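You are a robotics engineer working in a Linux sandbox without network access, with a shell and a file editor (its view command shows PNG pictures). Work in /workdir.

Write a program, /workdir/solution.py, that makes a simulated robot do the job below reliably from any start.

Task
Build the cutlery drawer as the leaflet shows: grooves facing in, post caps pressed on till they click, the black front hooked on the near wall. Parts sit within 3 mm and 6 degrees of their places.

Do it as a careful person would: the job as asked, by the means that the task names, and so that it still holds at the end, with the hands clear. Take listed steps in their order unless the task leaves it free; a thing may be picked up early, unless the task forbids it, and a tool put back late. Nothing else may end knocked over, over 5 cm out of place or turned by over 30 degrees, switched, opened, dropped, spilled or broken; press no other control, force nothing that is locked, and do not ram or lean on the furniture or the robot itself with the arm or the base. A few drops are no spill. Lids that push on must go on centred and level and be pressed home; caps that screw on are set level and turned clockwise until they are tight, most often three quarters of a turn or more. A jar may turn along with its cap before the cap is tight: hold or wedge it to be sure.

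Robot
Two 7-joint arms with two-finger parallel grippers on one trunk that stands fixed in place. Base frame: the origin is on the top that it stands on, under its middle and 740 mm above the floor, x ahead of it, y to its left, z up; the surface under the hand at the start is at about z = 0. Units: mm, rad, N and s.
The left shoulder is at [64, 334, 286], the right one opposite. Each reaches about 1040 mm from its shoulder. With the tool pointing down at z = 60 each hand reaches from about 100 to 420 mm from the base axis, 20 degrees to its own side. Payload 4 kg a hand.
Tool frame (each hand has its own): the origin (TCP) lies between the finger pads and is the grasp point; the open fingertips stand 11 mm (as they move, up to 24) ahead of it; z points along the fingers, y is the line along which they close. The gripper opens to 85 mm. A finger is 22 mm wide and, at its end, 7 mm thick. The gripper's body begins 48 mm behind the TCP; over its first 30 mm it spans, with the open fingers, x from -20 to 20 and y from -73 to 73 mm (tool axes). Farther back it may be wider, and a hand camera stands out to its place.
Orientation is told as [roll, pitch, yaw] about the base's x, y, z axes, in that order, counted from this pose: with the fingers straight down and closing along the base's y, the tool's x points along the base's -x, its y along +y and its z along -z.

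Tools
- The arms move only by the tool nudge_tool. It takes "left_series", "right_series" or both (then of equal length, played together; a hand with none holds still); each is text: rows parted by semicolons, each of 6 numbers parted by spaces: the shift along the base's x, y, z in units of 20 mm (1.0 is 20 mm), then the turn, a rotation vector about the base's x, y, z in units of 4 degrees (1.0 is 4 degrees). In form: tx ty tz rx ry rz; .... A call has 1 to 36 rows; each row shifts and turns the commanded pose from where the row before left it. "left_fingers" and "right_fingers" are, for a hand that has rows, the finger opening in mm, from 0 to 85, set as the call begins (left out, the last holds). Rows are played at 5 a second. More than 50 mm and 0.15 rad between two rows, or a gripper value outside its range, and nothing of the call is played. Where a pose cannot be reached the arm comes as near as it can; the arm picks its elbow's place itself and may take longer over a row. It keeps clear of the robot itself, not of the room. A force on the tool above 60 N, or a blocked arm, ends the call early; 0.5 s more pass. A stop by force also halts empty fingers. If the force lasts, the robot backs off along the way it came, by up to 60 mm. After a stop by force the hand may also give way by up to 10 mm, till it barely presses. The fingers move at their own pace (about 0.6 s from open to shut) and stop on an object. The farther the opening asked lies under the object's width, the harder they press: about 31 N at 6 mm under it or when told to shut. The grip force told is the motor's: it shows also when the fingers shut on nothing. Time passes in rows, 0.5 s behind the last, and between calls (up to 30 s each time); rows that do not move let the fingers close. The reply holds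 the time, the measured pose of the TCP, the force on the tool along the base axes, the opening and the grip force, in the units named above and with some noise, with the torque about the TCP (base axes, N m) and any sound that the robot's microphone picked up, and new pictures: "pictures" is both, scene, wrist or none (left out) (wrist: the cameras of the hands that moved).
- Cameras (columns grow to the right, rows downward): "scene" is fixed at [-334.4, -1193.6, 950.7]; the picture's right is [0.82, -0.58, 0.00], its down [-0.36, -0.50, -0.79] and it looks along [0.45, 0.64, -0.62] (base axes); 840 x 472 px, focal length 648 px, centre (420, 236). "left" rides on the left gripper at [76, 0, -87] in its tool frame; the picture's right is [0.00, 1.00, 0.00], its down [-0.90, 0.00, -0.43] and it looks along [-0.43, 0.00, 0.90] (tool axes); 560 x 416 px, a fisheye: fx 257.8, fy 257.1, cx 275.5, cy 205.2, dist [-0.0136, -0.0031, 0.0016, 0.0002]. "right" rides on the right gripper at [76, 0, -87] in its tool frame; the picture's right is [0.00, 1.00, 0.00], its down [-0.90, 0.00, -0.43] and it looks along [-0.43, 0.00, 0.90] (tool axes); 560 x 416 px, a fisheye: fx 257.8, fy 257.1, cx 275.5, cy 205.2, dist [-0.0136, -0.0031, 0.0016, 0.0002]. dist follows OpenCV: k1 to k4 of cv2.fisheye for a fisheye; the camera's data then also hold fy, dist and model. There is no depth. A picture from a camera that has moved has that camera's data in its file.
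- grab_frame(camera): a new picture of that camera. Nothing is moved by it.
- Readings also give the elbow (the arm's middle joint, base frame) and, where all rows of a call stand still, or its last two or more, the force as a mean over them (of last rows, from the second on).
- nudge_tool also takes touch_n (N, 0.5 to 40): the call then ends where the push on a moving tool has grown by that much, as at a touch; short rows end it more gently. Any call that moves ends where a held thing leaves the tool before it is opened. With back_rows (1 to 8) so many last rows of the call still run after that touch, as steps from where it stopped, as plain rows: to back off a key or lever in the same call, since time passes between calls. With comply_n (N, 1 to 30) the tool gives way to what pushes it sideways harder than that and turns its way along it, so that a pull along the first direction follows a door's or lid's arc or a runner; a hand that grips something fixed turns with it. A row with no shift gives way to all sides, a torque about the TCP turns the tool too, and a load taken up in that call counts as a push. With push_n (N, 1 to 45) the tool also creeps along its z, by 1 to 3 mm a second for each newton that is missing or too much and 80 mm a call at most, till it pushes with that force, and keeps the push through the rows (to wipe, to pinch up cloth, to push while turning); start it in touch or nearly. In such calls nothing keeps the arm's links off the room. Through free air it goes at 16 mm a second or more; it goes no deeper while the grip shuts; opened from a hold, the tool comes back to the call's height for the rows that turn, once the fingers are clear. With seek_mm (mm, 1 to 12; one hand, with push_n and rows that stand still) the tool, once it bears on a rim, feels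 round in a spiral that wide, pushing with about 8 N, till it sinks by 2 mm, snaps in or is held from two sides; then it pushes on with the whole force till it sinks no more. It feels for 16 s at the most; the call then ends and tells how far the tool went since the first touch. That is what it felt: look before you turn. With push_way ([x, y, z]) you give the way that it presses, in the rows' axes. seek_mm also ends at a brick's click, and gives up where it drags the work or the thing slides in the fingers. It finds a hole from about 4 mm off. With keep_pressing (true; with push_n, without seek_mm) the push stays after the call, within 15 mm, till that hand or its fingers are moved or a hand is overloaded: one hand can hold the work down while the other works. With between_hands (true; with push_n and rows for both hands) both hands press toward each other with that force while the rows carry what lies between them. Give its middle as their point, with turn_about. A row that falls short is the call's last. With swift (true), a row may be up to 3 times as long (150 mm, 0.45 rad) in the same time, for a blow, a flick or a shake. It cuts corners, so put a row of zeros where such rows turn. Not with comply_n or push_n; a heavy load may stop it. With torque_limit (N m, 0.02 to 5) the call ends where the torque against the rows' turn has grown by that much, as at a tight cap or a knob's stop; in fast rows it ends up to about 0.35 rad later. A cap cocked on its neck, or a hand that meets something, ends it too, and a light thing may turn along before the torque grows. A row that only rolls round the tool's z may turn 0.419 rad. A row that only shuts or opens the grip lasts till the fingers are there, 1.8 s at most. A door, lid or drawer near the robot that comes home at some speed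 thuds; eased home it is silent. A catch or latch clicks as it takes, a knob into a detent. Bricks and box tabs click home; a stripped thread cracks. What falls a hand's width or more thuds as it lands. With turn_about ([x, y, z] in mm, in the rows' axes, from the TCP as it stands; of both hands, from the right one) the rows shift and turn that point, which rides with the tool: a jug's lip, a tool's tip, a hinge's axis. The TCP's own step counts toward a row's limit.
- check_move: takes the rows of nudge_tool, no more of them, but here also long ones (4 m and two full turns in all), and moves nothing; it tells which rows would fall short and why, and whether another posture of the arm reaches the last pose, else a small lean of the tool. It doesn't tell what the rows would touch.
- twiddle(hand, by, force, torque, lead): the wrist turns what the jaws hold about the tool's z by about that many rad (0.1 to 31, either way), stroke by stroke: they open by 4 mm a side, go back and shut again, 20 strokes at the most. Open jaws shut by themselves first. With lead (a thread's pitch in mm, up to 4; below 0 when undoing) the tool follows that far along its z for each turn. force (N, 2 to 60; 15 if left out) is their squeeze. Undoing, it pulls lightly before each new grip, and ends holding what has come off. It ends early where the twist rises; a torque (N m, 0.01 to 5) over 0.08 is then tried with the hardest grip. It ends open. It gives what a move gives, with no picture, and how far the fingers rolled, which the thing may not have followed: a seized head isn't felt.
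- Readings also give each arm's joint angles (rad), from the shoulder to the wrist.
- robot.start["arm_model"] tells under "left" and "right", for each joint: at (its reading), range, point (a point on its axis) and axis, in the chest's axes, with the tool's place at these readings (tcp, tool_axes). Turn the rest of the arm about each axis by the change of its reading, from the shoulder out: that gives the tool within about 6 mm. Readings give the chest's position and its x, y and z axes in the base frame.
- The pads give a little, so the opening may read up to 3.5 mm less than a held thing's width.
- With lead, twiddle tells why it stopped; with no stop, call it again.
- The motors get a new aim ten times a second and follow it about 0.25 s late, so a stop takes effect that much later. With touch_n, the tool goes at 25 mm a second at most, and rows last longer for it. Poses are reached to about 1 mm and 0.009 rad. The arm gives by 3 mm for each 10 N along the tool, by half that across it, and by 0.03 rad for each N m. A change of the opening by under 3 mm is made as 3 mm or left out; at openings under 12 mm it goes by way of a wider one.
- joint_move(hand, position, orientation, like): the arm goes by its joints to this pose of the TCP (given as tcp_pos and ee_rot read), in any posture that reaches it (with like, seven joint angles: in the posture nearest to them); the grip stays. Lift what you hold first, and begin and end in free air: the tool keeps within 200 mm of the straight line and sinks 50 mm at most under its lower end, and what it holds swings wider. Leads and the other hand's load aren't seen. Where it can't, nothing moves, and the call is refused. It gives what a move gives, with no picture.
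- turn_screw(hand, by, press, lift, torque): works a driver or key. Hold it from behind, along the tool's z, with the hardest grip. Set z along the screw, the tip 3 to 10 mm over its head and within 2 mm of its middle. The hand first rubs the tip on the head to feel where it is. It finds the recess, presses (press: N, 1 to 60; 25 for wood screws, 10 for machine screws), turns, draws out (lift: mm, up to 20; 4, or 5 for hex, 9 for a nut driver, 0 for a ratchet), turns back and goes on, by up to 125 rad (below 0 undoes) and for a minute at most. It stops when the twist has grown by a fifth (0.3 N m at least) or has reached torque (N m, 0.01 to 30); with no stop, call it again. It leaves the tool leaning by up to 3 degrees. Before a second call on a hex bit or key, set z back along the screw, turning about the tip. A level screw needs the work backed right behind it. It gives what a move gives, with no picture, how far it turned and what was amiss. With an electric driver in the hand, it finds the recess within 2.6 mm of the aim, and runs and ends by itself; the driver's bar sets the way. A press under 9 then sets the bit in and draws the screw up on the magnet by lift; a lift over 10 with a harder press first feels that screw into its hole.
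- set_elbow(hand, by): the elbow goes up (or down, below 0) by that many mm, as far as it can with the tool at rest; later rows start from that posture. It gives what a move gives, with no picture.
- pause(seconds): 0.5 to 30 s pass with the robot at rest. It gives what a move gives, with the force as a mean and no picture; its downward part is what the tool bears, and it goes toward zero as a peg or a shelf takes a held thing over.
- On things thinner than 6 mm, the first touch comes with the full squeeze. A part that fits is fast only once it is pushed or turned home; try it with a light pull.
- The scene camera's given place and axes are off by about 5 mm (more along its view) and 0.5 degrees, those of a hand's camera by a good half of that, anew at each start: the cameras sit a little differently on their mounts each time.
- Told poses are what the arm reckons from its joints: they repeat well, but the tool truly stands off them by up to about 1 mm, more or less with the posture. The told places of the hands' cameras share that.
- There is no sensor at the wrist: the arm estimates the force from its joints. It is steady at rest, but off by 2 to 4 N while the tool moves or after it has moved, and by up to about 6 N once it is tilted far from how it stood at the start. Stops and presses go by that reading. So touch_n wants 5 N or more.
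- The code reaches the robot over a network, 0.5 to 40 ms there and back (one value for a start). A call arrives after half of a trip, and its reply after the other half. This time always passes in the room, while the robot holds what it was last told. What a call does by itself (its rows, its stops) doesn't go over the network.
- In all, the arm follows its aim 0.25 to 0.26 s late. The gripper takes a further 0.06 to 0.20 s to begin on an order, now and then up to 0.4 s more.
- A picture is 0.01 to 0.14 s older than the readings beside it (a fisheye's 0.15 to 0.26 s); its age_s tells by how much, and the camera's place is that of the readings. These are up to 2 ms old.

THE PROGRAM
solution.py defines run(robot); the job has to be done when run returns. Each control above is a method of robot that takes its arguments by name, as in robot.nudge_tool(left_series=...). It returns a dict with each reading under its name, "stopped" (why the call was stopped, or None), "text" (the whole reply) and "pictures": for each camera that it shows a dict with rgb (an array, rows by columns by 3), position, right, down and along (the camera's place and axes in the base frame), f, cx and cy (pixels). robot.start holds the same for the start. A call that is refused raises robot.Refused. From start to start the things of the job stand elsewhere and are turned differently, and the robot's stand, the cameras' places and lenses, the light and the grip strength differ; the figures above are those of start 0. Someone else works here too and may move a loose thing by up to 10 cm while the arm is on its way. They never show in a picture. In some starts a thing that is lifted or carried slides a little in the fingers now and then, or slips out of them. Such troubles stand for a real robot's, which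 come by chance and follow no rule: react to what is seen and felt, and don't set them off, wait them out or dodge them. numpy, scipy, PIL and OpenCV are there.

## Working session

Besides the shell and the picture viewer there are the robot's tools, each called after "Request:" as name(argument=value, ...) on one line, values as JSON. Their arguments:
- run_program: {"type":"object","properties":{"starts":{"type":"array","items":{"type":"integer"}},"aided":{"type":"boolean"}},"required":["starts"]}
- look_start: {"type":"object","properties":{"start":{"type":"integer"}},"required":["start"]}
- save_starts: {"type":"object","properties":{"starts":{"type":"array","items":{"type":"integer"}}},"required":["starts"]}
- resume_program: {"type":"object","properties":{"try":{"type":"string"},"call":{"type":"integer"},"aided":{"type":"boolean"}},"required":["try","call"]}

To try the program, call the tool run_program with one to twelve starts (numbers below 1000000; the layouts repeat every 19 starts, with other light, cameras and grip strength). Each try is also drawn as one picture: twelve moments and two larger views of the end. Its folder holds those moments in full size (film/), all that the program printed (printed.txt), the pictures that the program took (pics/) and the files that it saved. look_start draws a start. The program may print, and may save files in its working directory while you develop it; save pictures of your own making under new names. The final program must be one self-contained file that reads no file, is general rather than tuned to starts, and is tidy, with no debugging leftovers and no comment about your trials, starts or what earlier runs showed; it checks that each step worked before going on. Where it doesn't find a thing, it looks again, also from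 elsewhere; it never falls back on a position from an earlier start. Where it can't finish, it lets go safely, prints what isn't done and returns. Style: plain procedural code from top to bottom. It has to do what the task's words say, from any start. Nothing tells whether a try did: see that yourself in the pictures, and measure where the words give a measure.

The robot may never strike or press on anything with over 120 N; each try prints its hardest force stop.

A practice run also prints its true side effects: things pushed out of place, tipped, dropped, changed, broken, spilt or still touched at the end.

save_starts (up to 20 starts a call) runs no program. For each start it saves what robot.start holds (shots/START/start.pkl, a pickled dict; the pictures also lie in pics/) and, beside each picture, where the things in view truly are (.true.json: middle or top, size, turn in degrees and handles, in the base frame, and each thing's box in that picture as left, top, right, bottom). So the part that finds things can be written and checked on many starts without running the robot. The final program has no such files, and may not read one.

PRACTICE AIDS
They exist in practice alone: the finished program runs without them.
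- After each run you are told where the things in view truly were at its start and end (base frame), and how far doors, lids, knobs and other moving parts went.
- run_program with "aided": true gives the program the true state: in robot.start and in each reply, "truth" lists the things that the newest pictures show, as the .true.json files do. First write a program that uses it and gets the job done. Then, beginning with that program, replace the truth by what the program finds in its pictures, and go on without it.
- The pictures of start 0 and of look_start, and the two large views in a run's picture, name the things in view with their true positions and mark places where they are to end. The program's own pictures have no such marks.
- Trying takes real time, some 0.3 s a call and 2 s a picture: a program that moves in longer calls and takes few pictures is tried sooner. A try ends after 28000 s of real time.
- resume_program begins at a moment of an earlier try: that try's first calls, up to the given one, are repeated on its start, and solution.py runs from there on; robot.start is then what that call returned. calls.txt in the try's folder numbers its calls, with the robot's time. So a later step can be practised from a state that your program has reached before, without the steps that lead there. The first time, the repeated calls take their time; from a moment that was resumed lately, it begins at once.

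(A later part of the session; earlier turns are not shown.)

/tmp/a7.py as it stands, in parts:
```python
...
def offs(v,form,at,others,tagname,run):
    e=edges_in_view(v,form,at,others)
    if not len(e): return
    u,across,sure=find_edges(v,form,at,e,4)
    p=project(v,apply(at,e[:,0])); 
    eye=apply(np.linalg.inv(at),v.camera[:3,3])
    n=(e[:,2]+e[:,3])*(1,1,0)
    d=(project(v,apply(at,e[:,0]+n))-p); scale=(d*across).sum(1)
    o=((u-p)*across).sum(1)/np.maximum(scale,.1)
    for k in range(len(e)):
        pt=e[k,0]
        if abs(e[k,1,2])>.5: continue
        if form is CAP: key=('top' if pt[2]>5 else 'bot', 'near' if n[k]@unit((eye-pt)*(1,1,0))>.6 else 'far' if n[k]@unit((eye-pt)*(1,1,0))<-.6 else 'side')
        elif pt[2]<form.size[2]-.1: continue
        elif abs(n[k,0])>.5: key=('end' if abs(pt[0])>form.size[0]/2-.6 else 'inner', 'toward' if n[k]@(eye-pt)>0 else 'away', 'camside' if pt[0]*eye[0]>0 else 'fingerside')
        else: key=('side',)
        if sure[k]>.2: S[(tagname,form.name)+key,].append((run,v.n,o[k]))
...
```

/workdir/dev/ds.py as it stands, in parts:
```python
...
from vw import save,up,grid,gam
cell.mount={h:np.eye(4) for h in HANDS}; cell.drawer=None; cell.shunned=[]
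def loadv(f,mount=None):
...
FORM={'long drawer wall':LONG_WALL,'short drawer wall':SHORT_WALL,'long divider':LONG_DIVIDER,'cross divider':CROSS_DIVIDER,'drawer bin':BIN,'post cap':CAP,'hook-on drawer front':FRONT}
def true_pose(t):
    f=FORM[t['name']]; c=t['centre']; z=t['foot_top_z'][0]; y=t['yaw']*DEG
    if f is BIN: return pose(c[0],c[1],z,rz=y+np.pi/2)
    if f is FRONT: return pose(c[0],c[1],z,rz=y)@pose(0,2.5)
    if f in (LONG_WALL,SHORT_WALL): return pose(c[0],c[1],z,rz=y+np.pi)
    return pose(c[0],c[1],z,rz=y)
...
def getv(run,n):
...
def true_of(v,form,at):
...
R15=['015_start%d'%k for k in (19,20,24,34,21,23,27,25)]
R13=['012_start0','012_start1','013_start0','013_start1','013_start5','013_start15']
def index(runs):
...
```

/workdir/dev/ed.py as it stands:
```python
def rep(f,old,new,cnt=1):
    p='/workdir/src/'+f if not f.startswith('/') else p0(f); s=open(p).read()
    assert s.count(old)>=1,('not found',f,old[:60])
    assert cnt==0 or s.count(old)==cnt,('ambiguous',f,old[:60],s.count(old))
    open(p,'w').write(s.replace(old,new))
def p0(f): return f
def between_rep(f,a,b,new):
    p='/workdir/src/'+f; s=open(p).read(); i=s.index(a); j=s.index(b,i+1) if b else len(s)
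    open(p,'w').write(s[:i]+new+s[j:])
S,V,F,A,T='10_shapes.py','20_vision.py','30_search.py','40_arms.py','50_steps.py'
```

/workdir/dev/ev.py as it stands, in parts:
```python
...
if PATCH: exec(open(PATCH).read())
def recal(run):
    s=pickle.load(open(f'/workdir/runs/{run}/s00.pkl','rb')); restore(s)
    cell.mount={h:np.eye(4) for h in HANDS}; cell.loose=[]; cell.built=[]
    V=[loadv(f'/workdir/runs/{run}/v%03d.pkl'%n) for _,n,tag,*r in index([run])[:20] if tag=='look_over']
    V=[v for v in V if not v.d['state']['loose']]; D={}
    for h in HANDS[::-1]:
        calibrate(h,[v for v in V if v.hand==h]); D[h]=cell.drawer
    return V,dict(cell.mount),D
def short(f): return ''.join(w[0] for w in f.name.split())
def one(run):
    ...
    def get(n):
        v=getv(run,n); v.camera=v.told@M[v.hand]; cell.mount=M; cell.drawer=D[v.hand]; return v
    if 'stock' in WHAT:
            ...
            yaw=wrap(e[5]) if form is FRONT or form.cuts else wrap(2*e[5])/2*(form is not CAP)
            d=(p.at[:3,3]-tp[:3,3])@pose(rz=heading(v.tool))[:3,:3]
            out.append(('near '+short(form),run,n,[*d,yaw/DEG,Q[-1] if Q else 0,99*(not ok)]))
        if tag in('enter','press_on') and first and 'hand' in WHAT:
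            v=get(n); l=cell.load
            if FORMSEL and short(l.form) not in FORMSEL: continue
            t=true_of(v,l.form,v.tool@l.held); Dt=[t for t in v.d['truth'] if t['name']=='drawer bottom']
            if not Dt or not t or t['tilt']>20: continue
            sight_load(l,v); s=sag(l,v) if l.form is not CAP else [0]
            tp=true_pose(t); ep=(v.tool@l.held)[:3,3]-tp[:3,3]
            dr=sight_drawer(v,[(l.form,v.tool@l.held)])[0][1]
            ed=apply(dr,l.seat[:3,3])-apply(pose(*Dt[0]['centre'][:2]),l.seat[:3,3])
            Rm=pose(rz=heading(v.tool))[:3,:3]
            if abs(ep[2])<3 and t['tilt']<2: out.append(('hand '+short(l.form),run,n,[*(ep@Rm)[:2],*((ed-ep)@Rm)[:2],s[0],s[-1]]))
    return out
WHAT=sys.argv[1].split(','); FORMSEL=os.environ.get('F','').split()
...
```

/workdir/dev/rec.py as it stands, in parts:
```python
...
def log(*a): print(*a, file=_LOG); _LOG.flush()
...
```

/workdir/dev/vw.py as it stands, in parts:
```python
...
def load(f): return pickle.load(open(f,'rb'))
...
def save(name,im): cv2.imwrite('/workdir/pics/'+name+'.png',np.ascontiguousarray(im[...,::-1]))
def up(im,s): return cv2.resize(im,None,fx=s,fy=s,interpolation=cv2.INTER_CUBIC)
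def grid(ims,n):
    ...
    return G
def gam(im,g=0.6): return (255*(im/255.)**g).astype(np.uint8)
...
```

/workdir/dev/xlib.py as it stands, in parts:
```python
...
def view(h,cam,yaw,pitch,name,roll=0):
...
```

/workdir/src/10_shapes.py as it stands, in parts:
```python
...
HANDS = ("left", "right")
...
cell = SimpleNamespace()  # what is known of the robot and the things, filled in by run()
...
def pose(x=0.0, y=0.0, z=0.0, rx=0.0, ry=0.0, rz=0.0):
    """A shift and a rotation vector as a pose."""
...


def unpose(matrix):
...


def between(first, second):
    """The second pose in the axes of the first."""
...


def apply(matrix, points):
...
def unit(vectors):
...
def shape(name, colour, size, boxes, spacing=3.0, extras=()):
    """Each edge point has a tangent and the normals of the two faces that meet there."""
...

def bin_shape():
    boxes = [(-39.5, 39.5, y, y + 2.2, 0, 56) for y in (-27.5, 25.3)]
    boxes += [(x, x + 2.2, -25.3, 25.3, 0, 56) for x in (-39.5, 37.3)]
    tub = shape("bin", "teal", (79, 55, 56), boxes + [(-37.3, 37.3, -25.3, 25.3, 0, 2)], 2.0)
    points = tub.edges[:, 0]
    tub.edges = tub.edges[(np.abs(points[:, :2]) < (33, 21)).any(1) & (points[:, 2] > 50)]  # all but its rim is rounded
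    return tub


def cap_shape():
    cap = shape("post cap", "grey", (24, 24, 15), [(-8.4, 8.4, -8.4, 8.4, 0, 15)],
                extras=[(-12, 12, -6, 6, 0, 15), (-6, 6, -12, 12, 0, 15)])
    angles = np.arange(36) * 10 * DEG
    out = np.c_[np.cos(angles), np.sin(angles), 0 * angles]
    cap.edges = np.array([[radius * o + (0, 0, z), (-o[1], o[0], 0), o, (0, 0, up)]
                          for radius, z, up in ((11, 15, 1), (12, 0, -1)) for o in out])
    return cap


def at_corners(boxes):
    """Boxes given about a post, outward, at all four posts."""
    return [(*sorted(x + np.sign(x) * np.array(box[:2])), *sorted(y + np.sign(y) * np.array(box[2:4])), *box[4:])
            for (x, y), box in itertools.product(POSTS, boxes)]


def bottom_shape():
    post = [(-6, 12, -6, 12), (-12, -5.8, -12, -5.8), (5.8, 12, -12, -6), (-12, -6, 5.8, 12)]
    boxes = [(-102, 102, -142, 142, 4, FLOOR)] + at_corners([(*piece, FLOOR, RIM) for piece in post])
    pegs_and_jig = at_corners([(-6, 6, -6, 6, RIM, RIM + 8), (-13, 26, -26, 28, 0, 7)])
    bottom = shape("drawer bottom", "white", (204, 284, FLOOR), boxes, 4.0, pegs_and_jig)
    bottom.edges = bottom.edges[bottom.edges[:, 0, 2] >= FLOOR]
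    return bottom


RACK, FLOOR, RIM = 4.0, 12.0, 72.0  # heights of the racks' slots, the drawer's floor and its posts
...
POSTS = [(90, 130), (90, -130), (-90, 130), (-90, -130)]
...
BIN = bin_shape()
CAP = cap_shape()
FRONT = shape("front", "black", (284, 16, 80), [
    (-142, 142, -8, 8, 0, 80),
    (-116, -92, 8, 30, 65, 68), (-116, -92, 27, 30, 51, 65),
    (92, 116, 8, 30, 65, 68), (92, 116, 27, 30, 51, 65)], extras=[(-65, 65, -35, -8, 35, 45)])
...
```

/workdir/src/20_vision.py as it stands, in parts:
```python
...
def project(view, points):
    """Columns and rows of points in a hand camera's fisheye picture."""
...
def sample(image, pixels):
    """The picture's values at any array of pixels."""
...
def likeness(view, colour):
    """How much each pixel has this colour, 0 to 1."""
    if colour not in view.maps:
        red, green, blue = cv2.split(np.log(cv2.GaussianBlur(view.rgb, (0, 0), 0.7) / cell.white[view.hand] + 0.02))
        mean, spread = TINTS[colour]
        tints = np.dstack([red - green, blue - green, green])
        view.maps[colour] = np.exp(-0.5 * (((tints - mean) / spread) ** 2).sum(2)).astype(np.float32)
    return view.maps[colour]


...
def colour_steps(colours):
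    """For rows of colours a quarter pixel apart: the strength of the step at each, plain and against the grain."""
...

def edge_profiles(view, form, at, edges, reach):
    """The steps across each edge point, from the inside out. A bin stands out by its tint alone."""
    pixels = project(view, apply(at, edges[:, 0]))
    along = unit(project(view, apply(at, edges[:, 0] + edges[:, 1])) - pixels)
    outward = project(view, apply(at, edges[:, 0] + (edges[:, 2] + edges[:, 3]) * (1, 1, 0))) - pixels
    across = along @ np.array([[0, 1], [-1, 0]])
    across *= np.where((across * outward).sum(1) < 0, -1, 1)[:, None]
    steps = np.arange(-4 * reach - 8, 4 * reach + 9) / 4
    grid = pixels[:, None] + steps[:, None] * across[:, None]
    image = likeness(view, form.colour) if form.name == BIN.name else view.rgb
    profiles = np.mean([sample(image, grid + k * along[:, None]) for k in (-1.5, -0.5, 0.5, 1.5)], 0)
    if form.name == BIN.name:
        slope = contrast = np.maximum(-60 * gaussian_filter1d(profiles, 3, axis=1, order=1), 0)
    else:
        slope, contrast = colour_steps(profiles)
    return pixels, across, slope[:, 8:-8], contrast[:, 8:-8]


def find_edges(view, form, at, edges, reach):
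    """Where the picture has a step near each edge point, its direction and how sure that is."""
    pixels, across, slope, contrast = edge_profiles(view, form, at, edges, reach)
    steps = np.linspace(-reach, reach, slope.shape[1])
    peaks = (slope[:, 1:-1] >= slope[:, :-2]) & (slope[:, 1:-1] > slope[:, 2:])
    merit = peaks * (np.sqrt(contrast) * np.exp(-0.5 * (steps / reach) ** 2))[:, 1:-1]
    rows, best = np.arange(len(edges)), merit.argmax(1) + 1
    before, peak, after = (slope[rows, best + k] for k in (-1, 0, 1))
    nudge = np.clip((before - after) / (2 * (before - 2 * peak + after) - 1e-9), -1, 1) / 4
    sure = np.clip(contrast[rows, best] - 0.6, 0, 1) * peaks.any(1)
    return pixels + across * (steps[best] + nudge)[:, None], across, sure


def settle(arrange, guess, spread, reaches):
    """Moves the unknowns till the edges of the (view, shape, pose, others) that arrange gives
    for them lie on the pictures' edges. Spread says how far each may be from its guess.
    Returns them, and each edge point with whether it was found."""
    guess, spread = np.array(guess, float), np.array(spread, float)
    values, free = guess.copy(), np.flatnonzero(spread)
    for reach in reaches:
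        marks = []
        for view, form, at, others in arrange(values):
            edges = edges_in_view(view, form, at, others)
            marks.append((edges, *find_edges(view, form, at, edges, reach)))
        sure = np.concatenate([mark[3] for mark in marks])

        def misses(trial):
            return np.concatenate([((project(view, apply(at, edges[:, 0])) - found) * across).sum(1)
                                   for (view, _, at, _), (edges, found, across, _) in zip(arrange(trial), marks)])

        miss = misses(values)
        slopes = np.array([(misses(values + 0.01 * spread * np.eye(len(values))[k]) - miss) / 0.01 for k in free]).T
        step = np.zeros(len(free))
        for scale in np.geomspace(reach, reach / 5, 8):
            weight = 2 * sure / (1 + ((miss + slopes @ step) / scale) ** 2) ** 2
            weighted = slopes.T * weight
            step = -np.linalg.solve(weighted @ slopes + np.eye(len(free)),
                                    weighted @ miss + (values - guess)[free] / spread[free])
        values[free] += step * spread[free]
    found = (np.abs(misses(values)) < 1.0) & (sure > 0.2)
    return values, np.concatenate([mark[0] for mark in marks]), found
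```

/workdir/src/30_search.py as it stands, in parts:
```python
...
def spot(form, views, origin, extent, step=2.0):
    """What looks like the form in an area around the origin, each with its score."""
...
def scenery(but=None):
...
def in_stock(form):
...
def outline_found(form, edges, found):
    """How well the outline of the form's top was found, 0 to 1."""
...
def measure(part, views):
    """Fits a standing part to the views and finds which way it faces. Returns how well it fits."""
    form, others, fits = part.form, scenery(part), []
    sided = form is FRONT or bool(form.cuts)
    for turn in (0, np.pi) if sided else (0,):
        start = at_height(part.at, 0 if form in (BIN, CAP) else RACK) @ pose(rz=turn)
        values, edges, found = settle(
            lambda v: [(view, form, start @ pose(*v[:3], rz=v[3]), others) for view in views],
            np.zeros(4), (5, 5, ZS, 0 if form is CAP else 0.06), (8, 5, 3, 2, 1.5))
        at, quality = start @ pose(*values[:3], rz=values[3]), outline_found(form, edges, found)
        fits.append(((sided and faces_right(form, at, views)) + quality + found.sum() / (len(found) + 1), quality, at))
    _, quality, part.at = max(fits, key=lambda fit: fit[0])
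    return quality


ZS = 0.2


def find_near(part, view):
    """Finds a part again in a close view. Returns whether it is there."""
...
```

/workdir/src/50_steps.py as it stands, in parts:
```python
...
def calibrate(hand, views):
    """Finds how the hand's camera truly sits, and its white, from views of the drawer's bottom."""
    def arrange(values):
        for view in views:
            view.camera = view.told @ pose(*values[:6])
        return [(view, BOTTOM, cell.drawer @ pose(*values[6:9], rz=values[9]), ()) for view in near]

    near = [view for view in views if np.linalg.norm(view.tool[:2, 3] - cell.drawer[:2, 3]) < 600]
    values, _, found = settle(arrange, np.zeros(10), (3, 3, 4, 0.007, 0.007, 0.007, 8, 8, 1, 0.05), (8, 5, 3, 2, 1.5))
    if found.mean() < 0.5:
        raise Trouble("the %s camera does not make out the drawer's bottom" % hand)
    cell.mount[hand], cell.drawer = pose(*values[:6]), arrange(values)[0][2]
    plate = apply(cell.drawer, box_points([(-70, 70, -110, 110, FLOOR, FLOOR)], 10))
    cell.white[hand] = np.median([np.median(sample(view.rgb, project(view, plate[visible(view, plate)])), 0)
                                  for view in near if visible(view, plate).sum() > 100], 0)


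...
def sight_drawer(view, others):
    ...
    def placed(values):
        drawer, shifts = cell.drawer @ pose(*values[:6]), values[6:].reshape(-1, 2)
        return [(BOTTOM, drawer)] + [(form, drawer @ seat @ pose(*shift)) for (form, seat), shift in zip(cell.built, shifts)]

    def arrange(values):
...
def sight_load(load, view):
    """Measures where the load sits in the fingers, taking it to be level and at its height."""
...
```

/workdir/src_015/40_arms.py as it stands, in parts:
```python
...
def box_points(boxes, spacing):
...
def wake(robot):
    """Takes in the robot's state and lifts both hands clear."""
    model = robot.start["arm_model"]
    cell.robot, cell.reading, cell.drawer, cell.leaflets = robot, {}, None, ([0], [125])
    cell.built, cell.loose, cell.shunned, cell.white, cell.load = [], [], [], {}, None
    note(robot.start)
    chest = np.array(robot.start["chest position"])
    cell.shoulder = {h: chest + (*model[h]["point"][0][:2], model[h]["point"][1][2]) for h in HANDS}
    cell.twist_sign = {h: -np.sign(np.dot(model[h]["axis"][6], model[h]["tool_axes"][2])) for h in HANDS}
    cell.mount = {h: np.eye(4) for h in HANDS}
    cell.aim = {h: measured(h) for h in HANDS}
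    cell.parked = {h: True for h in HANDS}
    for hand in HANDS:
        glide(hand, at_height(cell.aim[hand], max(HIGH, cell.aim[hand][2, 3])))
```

```bash
cd /workdir && cat > /tmp/e2.py <<'EOF'
exec(open('/workdir/dev/ed.py').read())
between_rep(S,'def bin_shape():','def at_corners','''def bin_shape():
    boxes = [(-39.5, 39.5, y, y + 3, 0, 56) for y in (-27.5, 24.5)]
    boxes += [(x, x + 3, -24.5, 24.5, 0, 56) for x in (-39.5, 36.5)]
    tub = shape("bin", "teal", (79, 55, 56), boxes + [(-36.5, 36.5, -24.5, 24.5, 0, 2)], 2.0)
    points = tub.edges[:, 0]
    tub.edges = tub.edges[(np.abs(points[:, :2]) < (33, 21)).any(1) & (points[:, 2] > 50)]  # all but its rim is rounded
    return tub


def ring(centre, radius, up):
    """Edge points round the top (up = 1) or the foot (up = -1) of a cylinder."""
    angles = np.linspace(0, 2 * np.pi, int(3.3 * radius), endpoint=False)
    out = np.c_[np.cos(angles), np.sin(angles), 0 * angles]
    return np.array([[centre + radius * o, (-o[1], o[0], 0), o, (0, 0, up)] for o in out])


def cap_shape():
    cap = shape("post cap", "grey", (24, 24, 15), [(-8.4, 8.4, -8.4, 8.4, 0, 15)],
                extras=[(-12, 12, -6, 6, 0, 15), (-6, 6, -12, 12, 0, 15)])
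    cap.edges = np.vstack([ring((0, 0, 15), 10.6, 1), ring((0, 0, 0), 11.8, -1)])
    return cap


''')
rep(S,"""    bottom.edges = bottom.edges[bottom.edges[:, 0, 2] >= FLOOR]
""","""    pegs = [ring((x, y, RIM + 8), 4, 1) for x, y in POSTS]
    bottom.edges = np.vstack([bottom.edges[bottom.edges[:, 0, 2] >= FLOOR], *pegs])
""")
rep(V,"found = (np.abs(misses(values)) < 1.0) & (sure > 0.2)","found = (np.abs(misses(values)) < reach / 1.5) & (sure > 0.2)")
rep(F,"np.zeros(4), (5, 5, ZS, 0 if form is CAP else 0.06), (8, 5, 3, 2, 1.5))","np.zeros(4), (5, 5, 0.2, 0 if form is CAP else 0.06), (8, 5, 3, 3) if form is BIN else (8, 5, 3, 2, 1.5))")
rep(F,"ZS = 0.2\n\n\n","")
rep(T,"""    cell.mount[hand], cell.drawer = pose(*values[:6]), arrange(values)[0][2]
""","""    cell.mount[hand], cell.drawer = pose(*values[:6]), arrange(values)[0][2]
    cell.drawer_for[hand] = cell.drawer
""")
rep(A,"    cell.mount = {h: np.eye(4) for h in HANDS}\n","    cell.mount = {h: np.eye(4) for h in HANDS}\n    cell.drawer_for = {}  # the drawer's pose as each arm reckons it\n")
rep(T,"drawer, shifts = cell.drawer @ pose(*values[:6])","drawer, shifts = cell.drawer_for[view.hand] @ pose(*values[:6])")
EOF
python /tmp/e2.py
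sed -i 's/^cell.mount={h:np.eye(4) for h in HANDS}; cell.drawer=None/cell.drawer_for={}; cell.mount={h:np.eye(4) for h in HANDS}; cell.drawer=None/' dev/ds.py
python - <<'EOF'
s=open('/workdir/dev/ev.py').read()
s=s.replace("v.camera=v.told@M[v.hand]; cell.mount=M;","v.camera=v.told@M[v.hand]; cell.mount=M; cell.drawer_for=D;")
s=s.replace("            sight_load(l,v); s=sag","            sight_load(l,v); s=sag")
s=s.replace("def recal(run):\n","def recal(run):\n    import hashlib,inspect\n    key='/tmp/cal_%s_%s.pkl'%(run,os.environ.get('CAL','0'))\n    if os.path.exists(key) and 'stock' not in WHAT:\n        M,D,cell.white=pickle.load(open(key,'rb')); return None,M,D\n    r=recal_(run); pickle.dump((r[1],r[2],cell.white),open(key,'wb')); return r\ndef recal_(run):\n")
open('/workdir/dev/ev.py','w').write(s)
EOF
export OMP_NUM_THREADS=1; time F="b pc f lw" TH=1.7 python dev/ev.py near,hand 2>&1 | cut -c1-190 | tail -120
```

```text
hand b     n=31 med [ 0.54 -0.17  0.23 -0.22  1.01  1.19] mad [0.91 0.5  0.77 0.44 1.36 0.68] min [-2.17 -1.25 -1.49 -0.92 -0.77 -0.44] max [2.15 2.12 2.01 0.79 5.28 2.66]
       015_start21 48 [ 1.24 -1.25 -0.73  0.54  5.28  2.66]
       015_start25 89 [-2.17  2.12  0.23 -0.19  1.56  0.45]
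hand f     n=14 med [ 1.38 -0.55 -0.55  0.38  6.35  1.74] mad [0.38 0.49 0.61 0.26 2.93 0.84] min [-1.04 -1.83 -4.41 -0.57  1.56 -0.89] max [4.5  1.73 0.33 2.21 8.42 2.8 ]
       015_start23 75 [ 4.5  -0.79 -4.41  2.21  1.84  0.51]
       015_start23 77 [ 1.29 -1.83 -1.45  0.21  1.56 -0.89]
       015_start27 73 [-0.6   0.64  0.12  0.16  4.17  1.16]
       015_start27 77 [-1.04  0.45  0.33  0.47  5.1   1.46]
       015_start27 81 [ 0.07  1.73 -0.57 -0.54  3.85  1.32]
hand lw    n=30 med [ 0.36 -0.33 -0.32  0.18 -0.36 -0.36] mad [0.71 0.53 0.63 0.51 0.41 0.41] min [-1.43 -1.14 -3.1  -1.42 -1.09 -1.09] max [ 2.11  1.07  0.73  1.83 25.51 25.51]
       015_start19 20 [ 2.11 -0.32 -3.1   1.2  -0.94 -0.94]
       015_start23 20 [ 0.05 -0.4  -0.14 -0.48 25.51 25.51]
       013_start0 16 [ 0.7  -1.14 -0.92  0.4  25.11 25.11]
hand pc    n=20 med [-0.05  0.04  0.5  -0.41  0.    0.  ] mad [0.98 0.87 1.11 0.73 0.   0.  ] min [-2.79 -1.71 -1.41 -1.59  0.    0.  ] max [2.92 1.3  2.57 1.93 0.   0.  ]
       015_start19 67 [ 2.92  0.63 -1.41  0.08  0.    0.  ]
       015_start21 84 [ 0.63 -1.6  -0.34  1.93  0.    0.  ]
near b     n=85 med [0.65 0.25 0.06 0.1  0.97 0.  ] mad [0.63 0.59 0.18 0.44 0.01 0.  ] min [-2.23 -1.3  -0.31 -1.39  0.    0.  ] max [ 2.25  2.14  0.9   1.08  0.98 99.  ]
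       015_start20 47 [-0.79  1.16  0.28 -0.2   0.45 99.  ]
       015_start20 50 [ 0.92  0.29  0.28 -0.02  0.45 99.  ]
       015_start20 53 [ 0.34  0.26  0.67  0.15  0.45 99.  ]
       015_start20 56 [ 0.86  0.43 -0.27  0.06  0.45 99.  ]
       015_start20 59 [ 0.84  0.58 -0.04  0.28  0.45 99.  ]
       015_start20 62 [ 0.72  0.15  0.35  0.43  0.45 99.  ]
       015_start20 71 [-0.92 -1.3   0.5   0.17  0.45 99.  ]
       015_start20 74 [-2.19 -0.58  0.09 -0.73  0.65  0.  ]
       015_start20 77 [ 0.82  0.25 -0.05  0.7   0.45 99.  ]
       015_start20 80 [ 0.91  0.28 -0.09  0.35  0.45 99.  ]
       015_start20 83 [ 1.    0.71 -0.31  0.49  0.   99.  ]
       015_start20 86 [ 0.83  0.24 -0.13  0.45  0.45 99.  ]
       015_start20 98 [ 0.54  0.09  0.61 -0.23  0.45 99.  ]
       015_start20 101 [ 0.73  0.31  0.24  0.14  0.45 99.  ]
       015_start20 104 [ 0.76 -0.17  0.21  0.81  0.45 99.  ]
       015_start20 107 [ 0.71  0.27  0.05  0.34  0.45 99.  ]
       015_start20 110 [ 0.78  0.2   0.08  0.45  0.45 99.  ]
       015_start20 119 [-0.95  0.83  0.41 -0.01  0.45 99.  ]
       015_start20 122 [ 0.76  0.25 -0.09  0.42  0.45 99.  ]
       015_start20 125 [ 0.49 -0.48  0.71  0.47  0.45 99.  ]
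       015_start20 128 [ 1.03  0.46  0.04  0.2   0.45 99.  ]
       015_start20 131 [-1.82 -0.45  0.12 -0.42  0.58  0.  ]
       015_start20 134 [ 0.45  0.32  0.53  0.09  0.45 99.  ]
       015_start20 143 [-0.77 -1.07  0.9   0.32  0.45 99.  ]
       015_start20 146 [ 0.89  0.17 -0.02  0.8   0.45 99.  ]
       015_start20 149 [ 0.9   0.41 -0.08  0.21  0.45 99.  ]
       015_start20 152 [-0.49  0.76 -0.15 -0.24  0.45 99.  ]
       015_start20 155 [ 0.95  0.03  0.15  0.28  0.45 99.  ]
       015_start20 158 [ 0.69  0.15  0.35  0.23  0.45 99.  ]
       015_start20 167 [ 0.84  0.21 -0.07 -0.04  0.45 99.  ]
       015_start20 170 [ 0.9   0.23  0.05  0.32  0.45 99.  ]
       015_start20 173 [ 0.68  0.28 -0.07  0.24  0.45 99.  ]
       015_start20 176 [ 0.61  0.08  0.48  0.1   0.45 99.  ]
       015_start20 179 [ 0.8   0.23  0.14  0.11  0.45 99.  ]
       015_start20 182 [ 0.71  0.09  0.1   0.61  0.45 99.  ]
       015_start20 191 [-0.77  0.77  0.87  0.34  0.   99.  ]
       015_start20 194 [ 0.92  0.24 -0.08  0.27  0.45 99.  ]
       015_start20 197 [ 0.92  0.29  0.12 -0.18  0.45 99.  ]
       015_start20 200 [ 0.98  0.33 -0.19  0.3   0.45 99.  ]
       015_start20 203 [ 0.88  0.26  0.11  0.32  0.45 99.  ]
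       015_start20 206 [ 0.78  0.41  0.13  0.33  0.45 99.  ]
       015_start25 53 [-1.76  1.91 -0.04  0.09  0.97  0.  ]
       015_start25 62 [-1.71  2.14 -0.04  0.22  0.97  0.  ]
       015_start25 77 [-2.23  2.   -0.01 -0.28  0.97  0.  ]
       015_start25 88 [-1.29  1.67 -0.02 -0.87  0.97  0.  ]
near f     n=15 med [ 0.81  0.42  0.   -0.11  0.61  0.  ] mad [1.44 0.55 0.02 0.21 0.06 0.  ] min [-2.44 -2.1  -2.36 -0.62  0.    0.  ] max [ 2.02  2.37  0.03  0.2   0.92 99.  ]
       015_start19 99 [-2.44 -1.56 -2.36  0.1   0.   99.  ]
       015_start34 76 [ 0.92  2.37  0.01 -0.27  0.61  0.  ]
       015_start23 76 [-0.04 -2.1   0.01  0.03  0.91  0.  ]
near lw    n=27 med [ 0.16 -0.02  0.03 -0.11  0.96  0.  ] mad [0.72 0.54 0.04 0.09 0.   0.  ] min [-1.19 -0.85 -0.06 -0.39  0.67  0.  ] max [2.31 2.46 0.08 0.05 0.96 0.  ]
       015_start19 19 [ 1.8   2.46  0.05 -0.03  0.96  0.  ]
near pc    n=43 med [-0.   -0.01  0.    0.    0.74  0.  ] mad [0.93 0.84 0.   0.   0.08 0.  ] min [-1.65 -2.49 -0.01 -0.    0.46  0.  ] max [ 1.63  1.82  0.01 -0.    0.86  0.  ]
real	0m24.717s
user	0m45.507s
sys	0m0.662s
```

```bash
cd /workdir && cat > /tmp/a6.py <<'EOF'
exec(open('/workdir/dev/ds.py').read())
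ims=[]
for run,n,form in [('015_start20',50,BIN),('015_start19',99,FRONT),('015_start34',76,FRONT)]:
    v=getv(run,n)
    p=min(in_stock(form),key=lambda p:np.linalg.norm(p.at[:2,3]-v.tool[:2,3]))
    t=true_of(v,form,p.at); tp=true_pose(t)
    print([(q.form.name,np.round(q.at[:2,3])) for q in cell.loose],t['centre'])
    finds=spot(form,[v],p.at,form.size[:2]+200); print([(np.round(unpose(between(tp,f.at)),2),round(float(f.score),2)) for f in finds][:5])
    start=tp
    values, edges, found = settle(lambda w: [(v, form, start @ pose(*w[:3], rz=w[3]), scenery(p))], np.zeros(4), (5, 5, .2, 0.06), (8, 5, 3, 3) if form is BIN else (8,5,3,2,1.5))
    at=start @ pose(*values[:3], rz=values[3]); print(values,outline_found(form,edges,found))
    c=project(v,apply(tp,(0,0,40))[None])[0].astype(int); s=2
    im=gam(up(v.u8,s),.55).copy()
    for u,f in zip(project(v,apply(at,edges[:,0])),found): cv2.circle(im,(int(round((u[0]+.5)*s-.5)),int(round((u[1]+.5)*s-.5))),1,(255,255,0) if f else (255,0,0),-1)
    ims.append(im[:,(c[0]-100)*s:(c[0]+100)*s])
save('a1',grid(ims,3))
EOF
python /tmp/a6.py
```

```text
[('post cap', array([163., 146.])), ('post cap', array([225., 169.])), ('post cap', array([219., 271.])), ('bin', array([ 442., -242.])), ('front', array([265., 495.])), ('post cap', array([187., 219.])), ('bin', array([ 274., -300.]))] [274.0, -301.0, 28.0]
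[(array([ 1.08, -0.3 ,  2.  ,  0.  ,  0.  ,  3.14]), 0.57), (array([-10.91,  13.71,   2.  ,  -0.  ,  -0.  ,  -1.57]), 0.3), (array([-10.92, -12.29,   2.  ,  -0.  ,  -0.  ,  -1.57]), 0.29)]
[ 2.66917989  0.0977739   0.07210031 -0.01213983] 0.5456088281371254
[('front', array([213.,  47.]))] [212.0, 45.0, 44.0]
[]
[-1.66446447  1.92135239 -0.01349126 -0.00226125] 0.73793013642853
[('front', array([216.,  45.]))] [211.0, 48.0, 44.0]
[(array([-4.22,  1.47, -2.  ,  0.  ,  0.  , -0.  ]), 0.66)]
[ 0.96104075  2.36233239  0.01449512 -0.00470441] 0.6083025382753051
```

View /workdir/pics/a1.png

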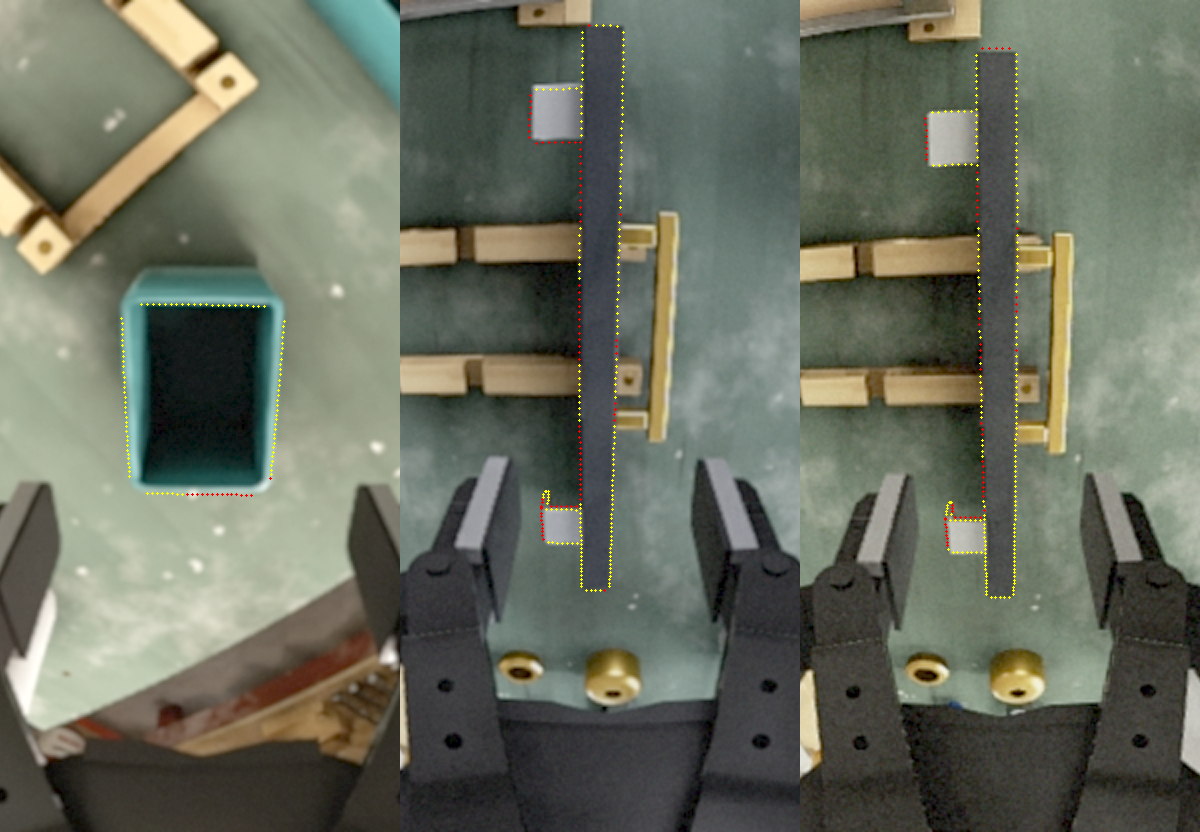

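```bash
cd /workdir && cat > /tmp/a8.py <<'EOF'
exec(open('/workdir/dev/ds.py').read())
np.set_printoptions(precision=2)
for run in R15+R13:
  I=[r for r in index([run]) if r[5] and r[2]=='approach' and r[4]==14]
  for r in I[:1]+I[-1:]*(run=='015_start19'):
    v=getv(run,r[1]); T=[t for t in v.d['truth'] if FORM.get(t['name']) is FRONT and t['tilt']<2]
    if not T: continue
    tp=true_pose(T[0]); out=[]
    for x0 in (-110,0,110):
        P=apply(tp,box_points([(x0-20,x0+20,-4,4,80,80)],3)); c=np.median(sample(v.rgb,project(v,P)),0)
        l=np.log(c/cell.white[v.hand]+.02); out.append('%s %s %.2f'%(np.round(c),np.array([l[0]-l[1],l[2]-l[1],l[1]]),sample(likeness(v,'black'),project(v,P)).mean()))
    print(run,r[1],' | '.join(out),[round(float(f.score),2) for f in spot(FRONT,[v],tp,FRONT.size[:2]+200)][:3])
EOF
python /tmp/a8.py
```

```text
015_start19 78 [4. 3. 3.] [ 0.12  0.   -3.32] 0.02 | [1. 2. 1.] [-0.05 -0.13 -3.57] 0.01 | [3. 2. 1.] [ 0.22 -0.13 -3.57] 0.01 []
015_start19 102 [21. 23. 28.] [-0.1   0.16 -2.02] 0.46 | [0. 0. 0.] [-0.01 -0.01 -3.86] 0.02 | [1. 2. 0.] [-0.15 -0.32 -3.59] 0.01 []
015_start34 76 [30. 31. 29.] [-0.03  0.02 -1.82] 0.77 | [31. 33. 31.] [-0.05  0.01 -1.75] 0.84 | [30. 32. 30.] [-0.05  0.01 -1.78] 0.86 [0.65]
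015_start21 86 [48. 47. 50.] [-0.03  0.1  -1.44] 0.86 | [46. 44. 47.] [-0.04  0.1  -1.5 ] 0.89 | [39. 38. 40.] [-0.03  0.11 -1.65] 0.88 [0.26, 0.61]
015_start23 74 [30. 28. 29.] [-0.02  0.07 -1.79] 0.89 | [34. 32. 32.] [-0.    0.07 -1.68] 0.93 | [47. 44. 43.] [ 0.01  0.06 -1.4 ] 0.88 [0.59]
015_start27 72 [46. 46. 49.] [-0.04  0.08 -1.53] 0.94 | [49. 49. 51.] [-0.03  0.08 -1.48] 0.94 | [49. 49. 52.] [-0.04  0.08 -1.48] 0.92 [0.59]
013_start0 99 [29. 28. 29.] [ 0.01  0.07 -1.81] 0.90 | [33. 32. 32.] [-0.01  0.04 -1.7 ] 0.94 | [34. 32. 33.] [ 0.    0.07 -1.68] 0.92 [0.64]
```

```bash
cd /workdir && cat > /tmp/e3.py <<'EOF'
exec(open('/workdir/dev/ed.py').read())
rep(V,"/ cell.white[view.hand] + 0.02))","/ cell.white[view.hand] + 0.05))")
between_rep(V,'def edge_profiles','def find_edges','''def edge_profiles(view, form, at, edges, reach):
    """The steps across each edge point, from the inside out. A bin stands out by its lack of red."""
    pixels = project(view, apply(at, edges[:, 0]))
    along = unit(project(view, apply(at, edges[:, 0] + edges[:, 1])) - pixels)
    outward = project(view, apply(at, edges[:, 0] + (edges[:, 2] + edges[:, 3]) * (1, 1, 0))) - pixels
    across = along @ np.array([[0, 1], [-1, 0]])
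    across *= np.where((across * outward).sum(1) < 0, -1, 1)[:, None]
    steps = np.arange(-4 * reach - 8, 4 * reach + 9) / 4
    grid = pixels[:, None] + steps[:, None] * across[:, None]
    colours = np.mean([sample(view.rgb, grid + k * along[:, None]) for k in (-1.5, -0.5, 0.5, 1.5)], 0)
    if form.colour == "teal":
        slope = contrast = np.maximum(gaussian_filter1d(colours / cell.white[view.hand] @ (200, 0, -200), 3, order=1), 0)
    else:
        slope, contrast = colour_steps(colours)
    return pixels, across, slope[:, 8:-8], contrast[:, 8:-8]


''')
EOF
python /tmp/e3.py; sed -i 's/+0.02)/+0.05)/' /tmp/a5.py; python /tmp/a5.py | head -13 | cut -c1-150 > /tmp/o1 &
sed -i "s/elif pt\[2\]<form.size\[2\]-.1: continue/elif form is FRONT and pt[2]==68 and abs(pt[1])>8.5: key=('hook',str(abs(pt[0])) if abs(n[k,0])>.5 else 'tip','camside' if pt[0]*eye[0]>0 else 'fingerside')\n        elif pt[2]<form.size[2]-.1: continue/" /tmp/a7.py; python /tmp/a7.py bf; wait; cat /tmp/o1
```

```text
a bin end away camside 1 mean -1.47 sd 0.00
a bin end away fingerside 85 mean -0.21 sd 1.00
a bin inner away camside 83 mean -0.06 sd 0.94
a bin side 85 mean 0.03 sd 0.30
a front end away camside 14 mean -0.87 sd 0.90
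a front end away fingerside 15 mean -0.60 sd 1.02
a front hook 116.0 camside 15 mean 0.95 sd 0.85
a front hook 116.0 fingerside 15 mean 0.73 sd 1.17
a front hook 92.0 camside 15 mean -0.58 sd 0.92
a front hook 92.0 fingerside 15 mean -0.08 sd 0.93
a front hook tip camside 15 mean 0.23 sd 0.60
a front hook tip fingerside 15 mean 0.71 sd 0.54
a front side 15 mean -0.39 sd 0.24
e bin end away fingerside 46 mean 0.32 sd 0.80
e bin inner away camside 45 mean -0.20 sd 0.59
e bin side 46 mean 0.04 sd 0.12
e front hook 116.0 camside 28 mean 1.15 sd 0.51
e front hook 116.0 fingerside 22 mean 2.25 sd 0.69
e front hook 92.0 camside 35 mean -0.75 sd 0.74
e front hook 92.0 fingerside 35 mean -0.99 sd 1.04
e front hook tip camside 35 mean -0.25 sd 0.61
e front side 35 mean 0.27 sd 0.29
('bench', '') 152 p2 [-0.19 -0.17 -0.9 ] p50 [-0.14 -0.14 -0.67] p98 [-0.09 -0.09 -0.4 ] in [0.04 0.03 0.23]
('bin', 'side') 213 p2 [-0.8  -0.12 -1.52] p50 [-0.65  0.02 -0.68] p98 [-0.37  0.08 -0.24] in [0.12 0.02 0.17]
('cross divider', 'side') 65 p2 [ 0.37 -0.58 -2.64] p50 [ 0.58 -0.38 -2.29] p98 [ 0.65 -0.13 -1.55] in [0.07 0.1  0.21]
('cross divider', 'top') 206 p2 [ 0.24 -0.4  -1.41] p50 [ 0.39 -0.29 -0.98] p98 [ 0.47 -0.14 -0.62] in [0.04 0.04 0.08]
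('front', 'side') 37 p2 [-0.01 -0.2  -2.72] p50 [ 0.09 -0.11 -2.43] p98 [ 0.18  0.   -2.08] in [0.06 0.06 0.11]
('front', 'top') 68 p2 [-0.08 -0.05 -1.65] p50 [-0.02  0.03 -1.23] p98 [ 0.01  0.1  -0.8 ] in [0.04 0.06 0.19]
('long divider', 'side') 28 p2 [ 0.41 -0.57 -2.05] p50 [ 0.53 -0.51 -1.68] p98 [ 0.58 -0.39 -1.11] in [0.08 0.1  0.3 ]
('long divider', 'top') 65 p2 [ 0.34 -0.42 -1.24] p50 [ 0.42 -0.36 -1.08] p98 [ 0.47 -0.27 -0.82] in [0.05 0.05 0.26]
('long wall', 'side') 28 p2 [ 0.34 -0.69 -1.33] p50 [ 0.44 -0.57 -1.11] p98 [ 0.54 -0.46 -0.9 ] in [0.07 0.07 0.18]
('long wall', 'top') 95 p2 [ 0.09 -0.31 -0.16] p50 [ 0.15 -0.27 -0.08] p98 [ 0.19 -0.21  0.09] in [0.01 0.02 0.04]
('post cap', 'top') 200 p2 [-0.05 -0.02 -1.11] p50 [-0.    0.03 -0.87] p98 [ 0.04  0.08 -0.26] in [0.01 0.01 0.02]
('short wall', 'side') 35 p2 [ 0.17 -0.53 -1.2 ] p50 [ 0.28 -0.37 -0.36] p98 [ 0.46 -0.31 -0.1 ] in [0.03 0.03 0.17]
('short wall', 'top') 91 p2 [ 0.12 -0.32 -0.25] p50 [ 0.17 -0.29 -0.14] p98 [ 0.2  -0.21 -0.02] in [0.01 0.01 0.04]
```

```bash
cd /workdir && grep -h "seek_mm" runs/015_*/log.txt runs/013_*/log.txt runs/014_*/log.txt | sed 's/.*err/err/; s/M \[.*push_way.: \[0, 0, -1\]}//' | cut -c1-260 | awk 'NR%3==0 || !/snap|click/' | head -24; grep -B3 -A1 "seek_mm" runs/015_start25/log.txt | cut -c1-330 | head -24
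```

```text
err [  2.3  -0.4 -13.7] [-0.8  1.3 -0.6] F [-0.4, 0.2, 1.3]  ['the left tool went since the first touch: [1.0, 0.2, -11.0]', 'heard: snap', 'stopped in row 5 (left hand): it sank and bears again, or is held from two sides']
err [  0.4   0.1 -14.3] [ 2.2  2.2 -0. ] F [0.9, 0.9, 2.6]  ['the right tool went since the first touch: [0.2, -0.7, -6.6]', 'heard: snap', 'stopped in row 5 (right hand): it sank and bears again, or is held from two sides']
err [ -1.8  -0.3 -11. ] [0.  0.3 0.1] F [-1.9, -0.4, 1.3]  ['the left tool went since the first touch: [-1.5, 0.2, -6.9]', 'heard: snap', 'stopped in row 5 (left hand): it sank and bears again, or is held from two sides']
err [ 0.3  0.7 -7.9] [0.4 0.4 0.3] F [-0.7, -1.0, -2.4]  ['the right tool went since the first touch: [0.3, 0.1, -1.4]', 'heard: snap', 'stopped in row 5 (right hand): it sank and bears again, or is held from two sides']
err [  3.8   3.  -17.3] [-1.2  1.2 -0.3] F [-1.2, -0.1, 3.6]  ['the left tool went since the first touch: [2.8, 3.2, -12.5]', 'stopped in row 5 (left hand): it sank and bears again, or is held from two sides']
err [  9.4  13.5 -65.7] [-2.  -0.3 -1.8] F [-2.1, 0.6, 2.2]  ['the left tool went since the first touch: [9.2, 13.5, -65.3]', 'stopped in row 5 (left hand): it sank and bears again, or is held from two sides']
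err [ 1.4  5.5 -5.7] [ 0.1  0.2 -1.2] F [-3.3, 3.9, 8.5]  ['the left tool went since the first touch: [1.2, 5.9, -0.5]']
err [ 1.4  6.9 -7.7] [-2.  -2.7  0.3] F [-1.1, 0.6, 2.2]  ['the left tool went since the first touch: [0.9, 7.0, -7.9]', 'stopped in row 5 (left hand): it sank and bears again, or is held from two sides']
err [  3.9   7.4 -16.3] [-1.1 -0.9 -0.3] F [-1.1, 0.4, 0.1]  ['the left tool went since the first touch: [3.5, 7.6, -11.7]', 'stopped in row 5 (left hand): it sank and bears again, or is held from two sides']
err [  5.8  10.4 -65. ] [-0.  -0.4  0.4] F [-0.6, 1.8, 2.6]  ['the left tool went since the first touch: [5.2, 10.5, -64.1]', 'stopped in row 5 (left hand): it sank and bears again, or is held from two sides']
err [-6.9  0.3 -5.9] [-0.4 -0.6 -1.5] F [0.9, -3.8, 9.0]  ['the left tool went since the first touch: [-6.3, 0.5, -1.1]']
err [ 5.5  0.6 -0.4] [0.5 0.2 0.4] F [-0.7, 2.4, 8.4]  ['the left tool went since the first touch: [5.5, 0.4, -0.5]']
err [-3.2  4.6 -5.4] [-0.4 -0.2 -1.6] F [-3.4, -3.6, 9.5]  ['the left tool went since the first touch: [-3.6, 4.7, -0.5]']
err [ 0.5  9.1 -5. ] [-2.7 -1.4 -0.7] F [-1.7, 0.2, 1.2]  ['the left tool went since the first touch: [0.2, 8.9, -5.0]', 'stopped in row 5 (left hand): it sank and bears again, or is held from two sides']
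err [-5.5  3.8 -4.6] [-0.4 -0.3 -1.4] F [-0.3, -2.2, 8.4]  ['the left tool went since the first touch: [-5.6, 3.9, 0.7]']
err [-6.9  6.3 -4.7] [-0.8 -0.9 -0.5] F [-2.2, -0.1, 1.2]  ['the left tool went since the first touch: [-7.1, 6.3, -5.0]', 'stopped in row 5 (left hand): it sank and bears again, or is held from two sides']
err [ -0.9  -0.4 -12.1] [-0.3  0.1  0.1] F [0.8, 1.0, 1.4]  ['the left tool went since the first touch: [-0.7, 0.4, -8.6]', 'heard: snap', 'stopped in row 5 (left hand): it sank and bears again, or is held from two sides']
err [ -0.3  -0.5 -13. ] [-0.   1.4 -0.4] F [1.6, 0.8, 1.1]  ['the right tool went since the first touch: [-0.7, -0.1, -6.0]', 'heard: snap', 'stopped in row 5 (right hand): it sank and bears again, or is held from two sides']
err [ -0.9   1.1 -12.4] [0.1 0.3 0.2] F [-0.5, 2.4, 2.8]  ['the left tool went since the first touch: [-0.6, 1.2, -9.8]', 'heard: snap', 'stopped in row 5 (left hand): it sank and bears again, or is held from two sides; the commanded pose is now the measured o
err [  0.9  -0.1 -13.2] [0.9 1.3 0.2] F [-1.7, 0.4, 0.2]  ['the right tool went since the first touch: [0.6, -0.3, -5.1]', 'heard: snap', 'stopped in row 5 (right hand): it sank and bears again, or is held from two sides; the commanded pose is now the measured
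# drawer [3.4 3.9 3.7] [ 0.09 -0.09 -0.06] 387 0.63 [-0.2  0.5 -0.1 -0.   0.4  0.1  0.   0. ]
  683.4 l 3 to [484.6 305.7 117.2] err [-0.4  1.   0. ] [-0.1  0.1  0.3] F [-0.6, -0.6, -0.1] M [0.23, 0.02, 0.01] w 23.7 E 12 {'touch_n': 10} 
  684.5 l 3 to [484.6 305.7 112.7] err [ 0.6 -0.2  0.8] [-0.   0.  -0.3] F [-1.1, 0.9, -0.2] M [0.05, -0.11, 0.0] w 23.7 E 12 {'touch_n': 7} 
  692.2 l 5 to [484.6 305.7 112.7] err [  3.8   3.  -17.3] [-1.2  1.2 -0.3] F [-1.2, -0.1, 3.6] M [0.17, -0.13, 0.01] w 23.2 E 14 {'push_n': 32, 'seek_mm': 5, 'push_way': [0, 0, -1]} ['the left tool went since the first touch: [2.8, 3.2, -12.5]', 'stopped in row 5 (left hand): it sank and bears again, or is held from two sides']
# pressed -8.7 [ 2.4 -3.2]
  711.7 l 5 to [488.4 308.7  95.4] err [  9.4  13.5 -65.7] [-2.  -0.3 -1.8] F [-2.1, 0.6, 2.2] M [0.18, -0.23, 0.01] w 23.2 E 18 {'push_n': 42, 'seek_mm': 5, 'push_way': [0, 0, -1]} ['the left tool went since the first touch: [9.2, 13.5, -65.3]', 'stopped in row 5 (left hand): it sank and bears again, or is held from two sides']
# pressed -74.35 [ 14.9 -12.5]
--
# drawer [3.5 3.4 3.8] [ 0.1  -0.06  0.27] 368 0.67 [-0.1  0.1  0.   0.   0.8  0.1  0.   0. ]
  752.8 l 3 to [484.1 305.8 116.8] err [ 0.4 -0.4 -0.4] [-0.1  0.3  0.1] F [-0.2, -0.9, 0.5] M [0.26, -0.1, 0.03] w 23.7 E 11 {'touch_n': 10} 
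  753.9 l 3 to [484.1 305.8 112.3] err [-0.1 -0.5  0.1] [-0.1  0.3  0.1] F [-0.8, -1.0, -0.1] M [0.19, -0.21, 0.03] w 23.7 E 12 {'touch_n': 7} 
  771.2 l 5 to [484.1 305.8 112.3] err [ 1.4  5.5 -5.7] [ 0.1  0.2 -1.2] F [-3.3, 3.9, 8.5] M [0.07, -0.02, -0.06] w 23.2 E 10 {'push_n': 32, 'seek_mm': 5, 'push_way': [0, 0, -1]} ['the left tool went since the first touch: [1.2, 5.9, -0.5]']
# pressed 2.77 [ 5.6 -1.3]
  779.0 l 5 to [485.5 311.3 106.6] err [ 1.4  6.9 -7.7] [-2.  -2.7  0.3] F [-1.1, 0.6, 2.2] M [-0.08, -0.09, -0.16] w 23.7 E 14 {'push_n': 42, 'seek_mm': 5, 'push_way': [0, 0, -1]} ['the left tool went since the first touch: [0.9, 7.0, -7.9]', 'stopped in row 5 (left hand): it sank and bears again, or is held from two sides']
# pressed -4.93 [11.5 -4. ]
--
# drawer [3.7 3.1 3.6] [ 0.09 -0.08  0.18] 358 0.63 [ 0.3  0.4 -0.  -0.   0.8  0.   0.   0. ]
  818.6 l 3 to [484.2 305.2 115.9] err [-0.1  0.1 -0.4] [-0.2  0.1 -0.4] F [-0.9, 0.1, 0.3] M [0.06, -0.14, -0.06] w 23.7 E 11 {'touch_n': 10} 
  819.7 l 3 to [484.2 305.2 111.4] err [ 0.3 -0.2 -0.1] [ 0.1  0.1 -0. ] F [-0.9, -0.9, 0.1] M [0.17, -0.11, -0.11] w 23.7 E 10 {'touch_n': 7} 
  830.1 l 5 to [484.2 305.2 111.4] err [  3.9   7.4 -16.3] [-1.1 -0.9 -0.3] F [-1.1, 0.4, 0.1] M [0.07, -0.24, 0.0] w 23.2 E 12 {'push_n': 32, 'seek_mm': 5, 'push_way': [0, 0, -1]} ['the left tool went since the first touch: [3.5, 7.6, -11.7]', 'stopped in row 5 (left hand): it sank and bears again, or is held from two sides']
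# pressed -7.8 [ 6.9 -4.3]
  840.5 l 5 to [488.1 312.6  95.1] err [  5.8  10.4 -65. ] [-0.  -0.4  0.4] F [-0.6, 1.8, 2.6] M [-0.07, 0.1, -0.04] w 23.2 E 13 {'push_n': 42, 'seek_mm': 5, 'push_way': [0, 0, -1]} ['the left tool went since the first touch: [5.2, 10.5, -64.1]', 'stopped in row 5 (left hand): it sank and bears again, or is held from two sides']
# pressed -72.83 [ 17.1 -10.2]
--
```

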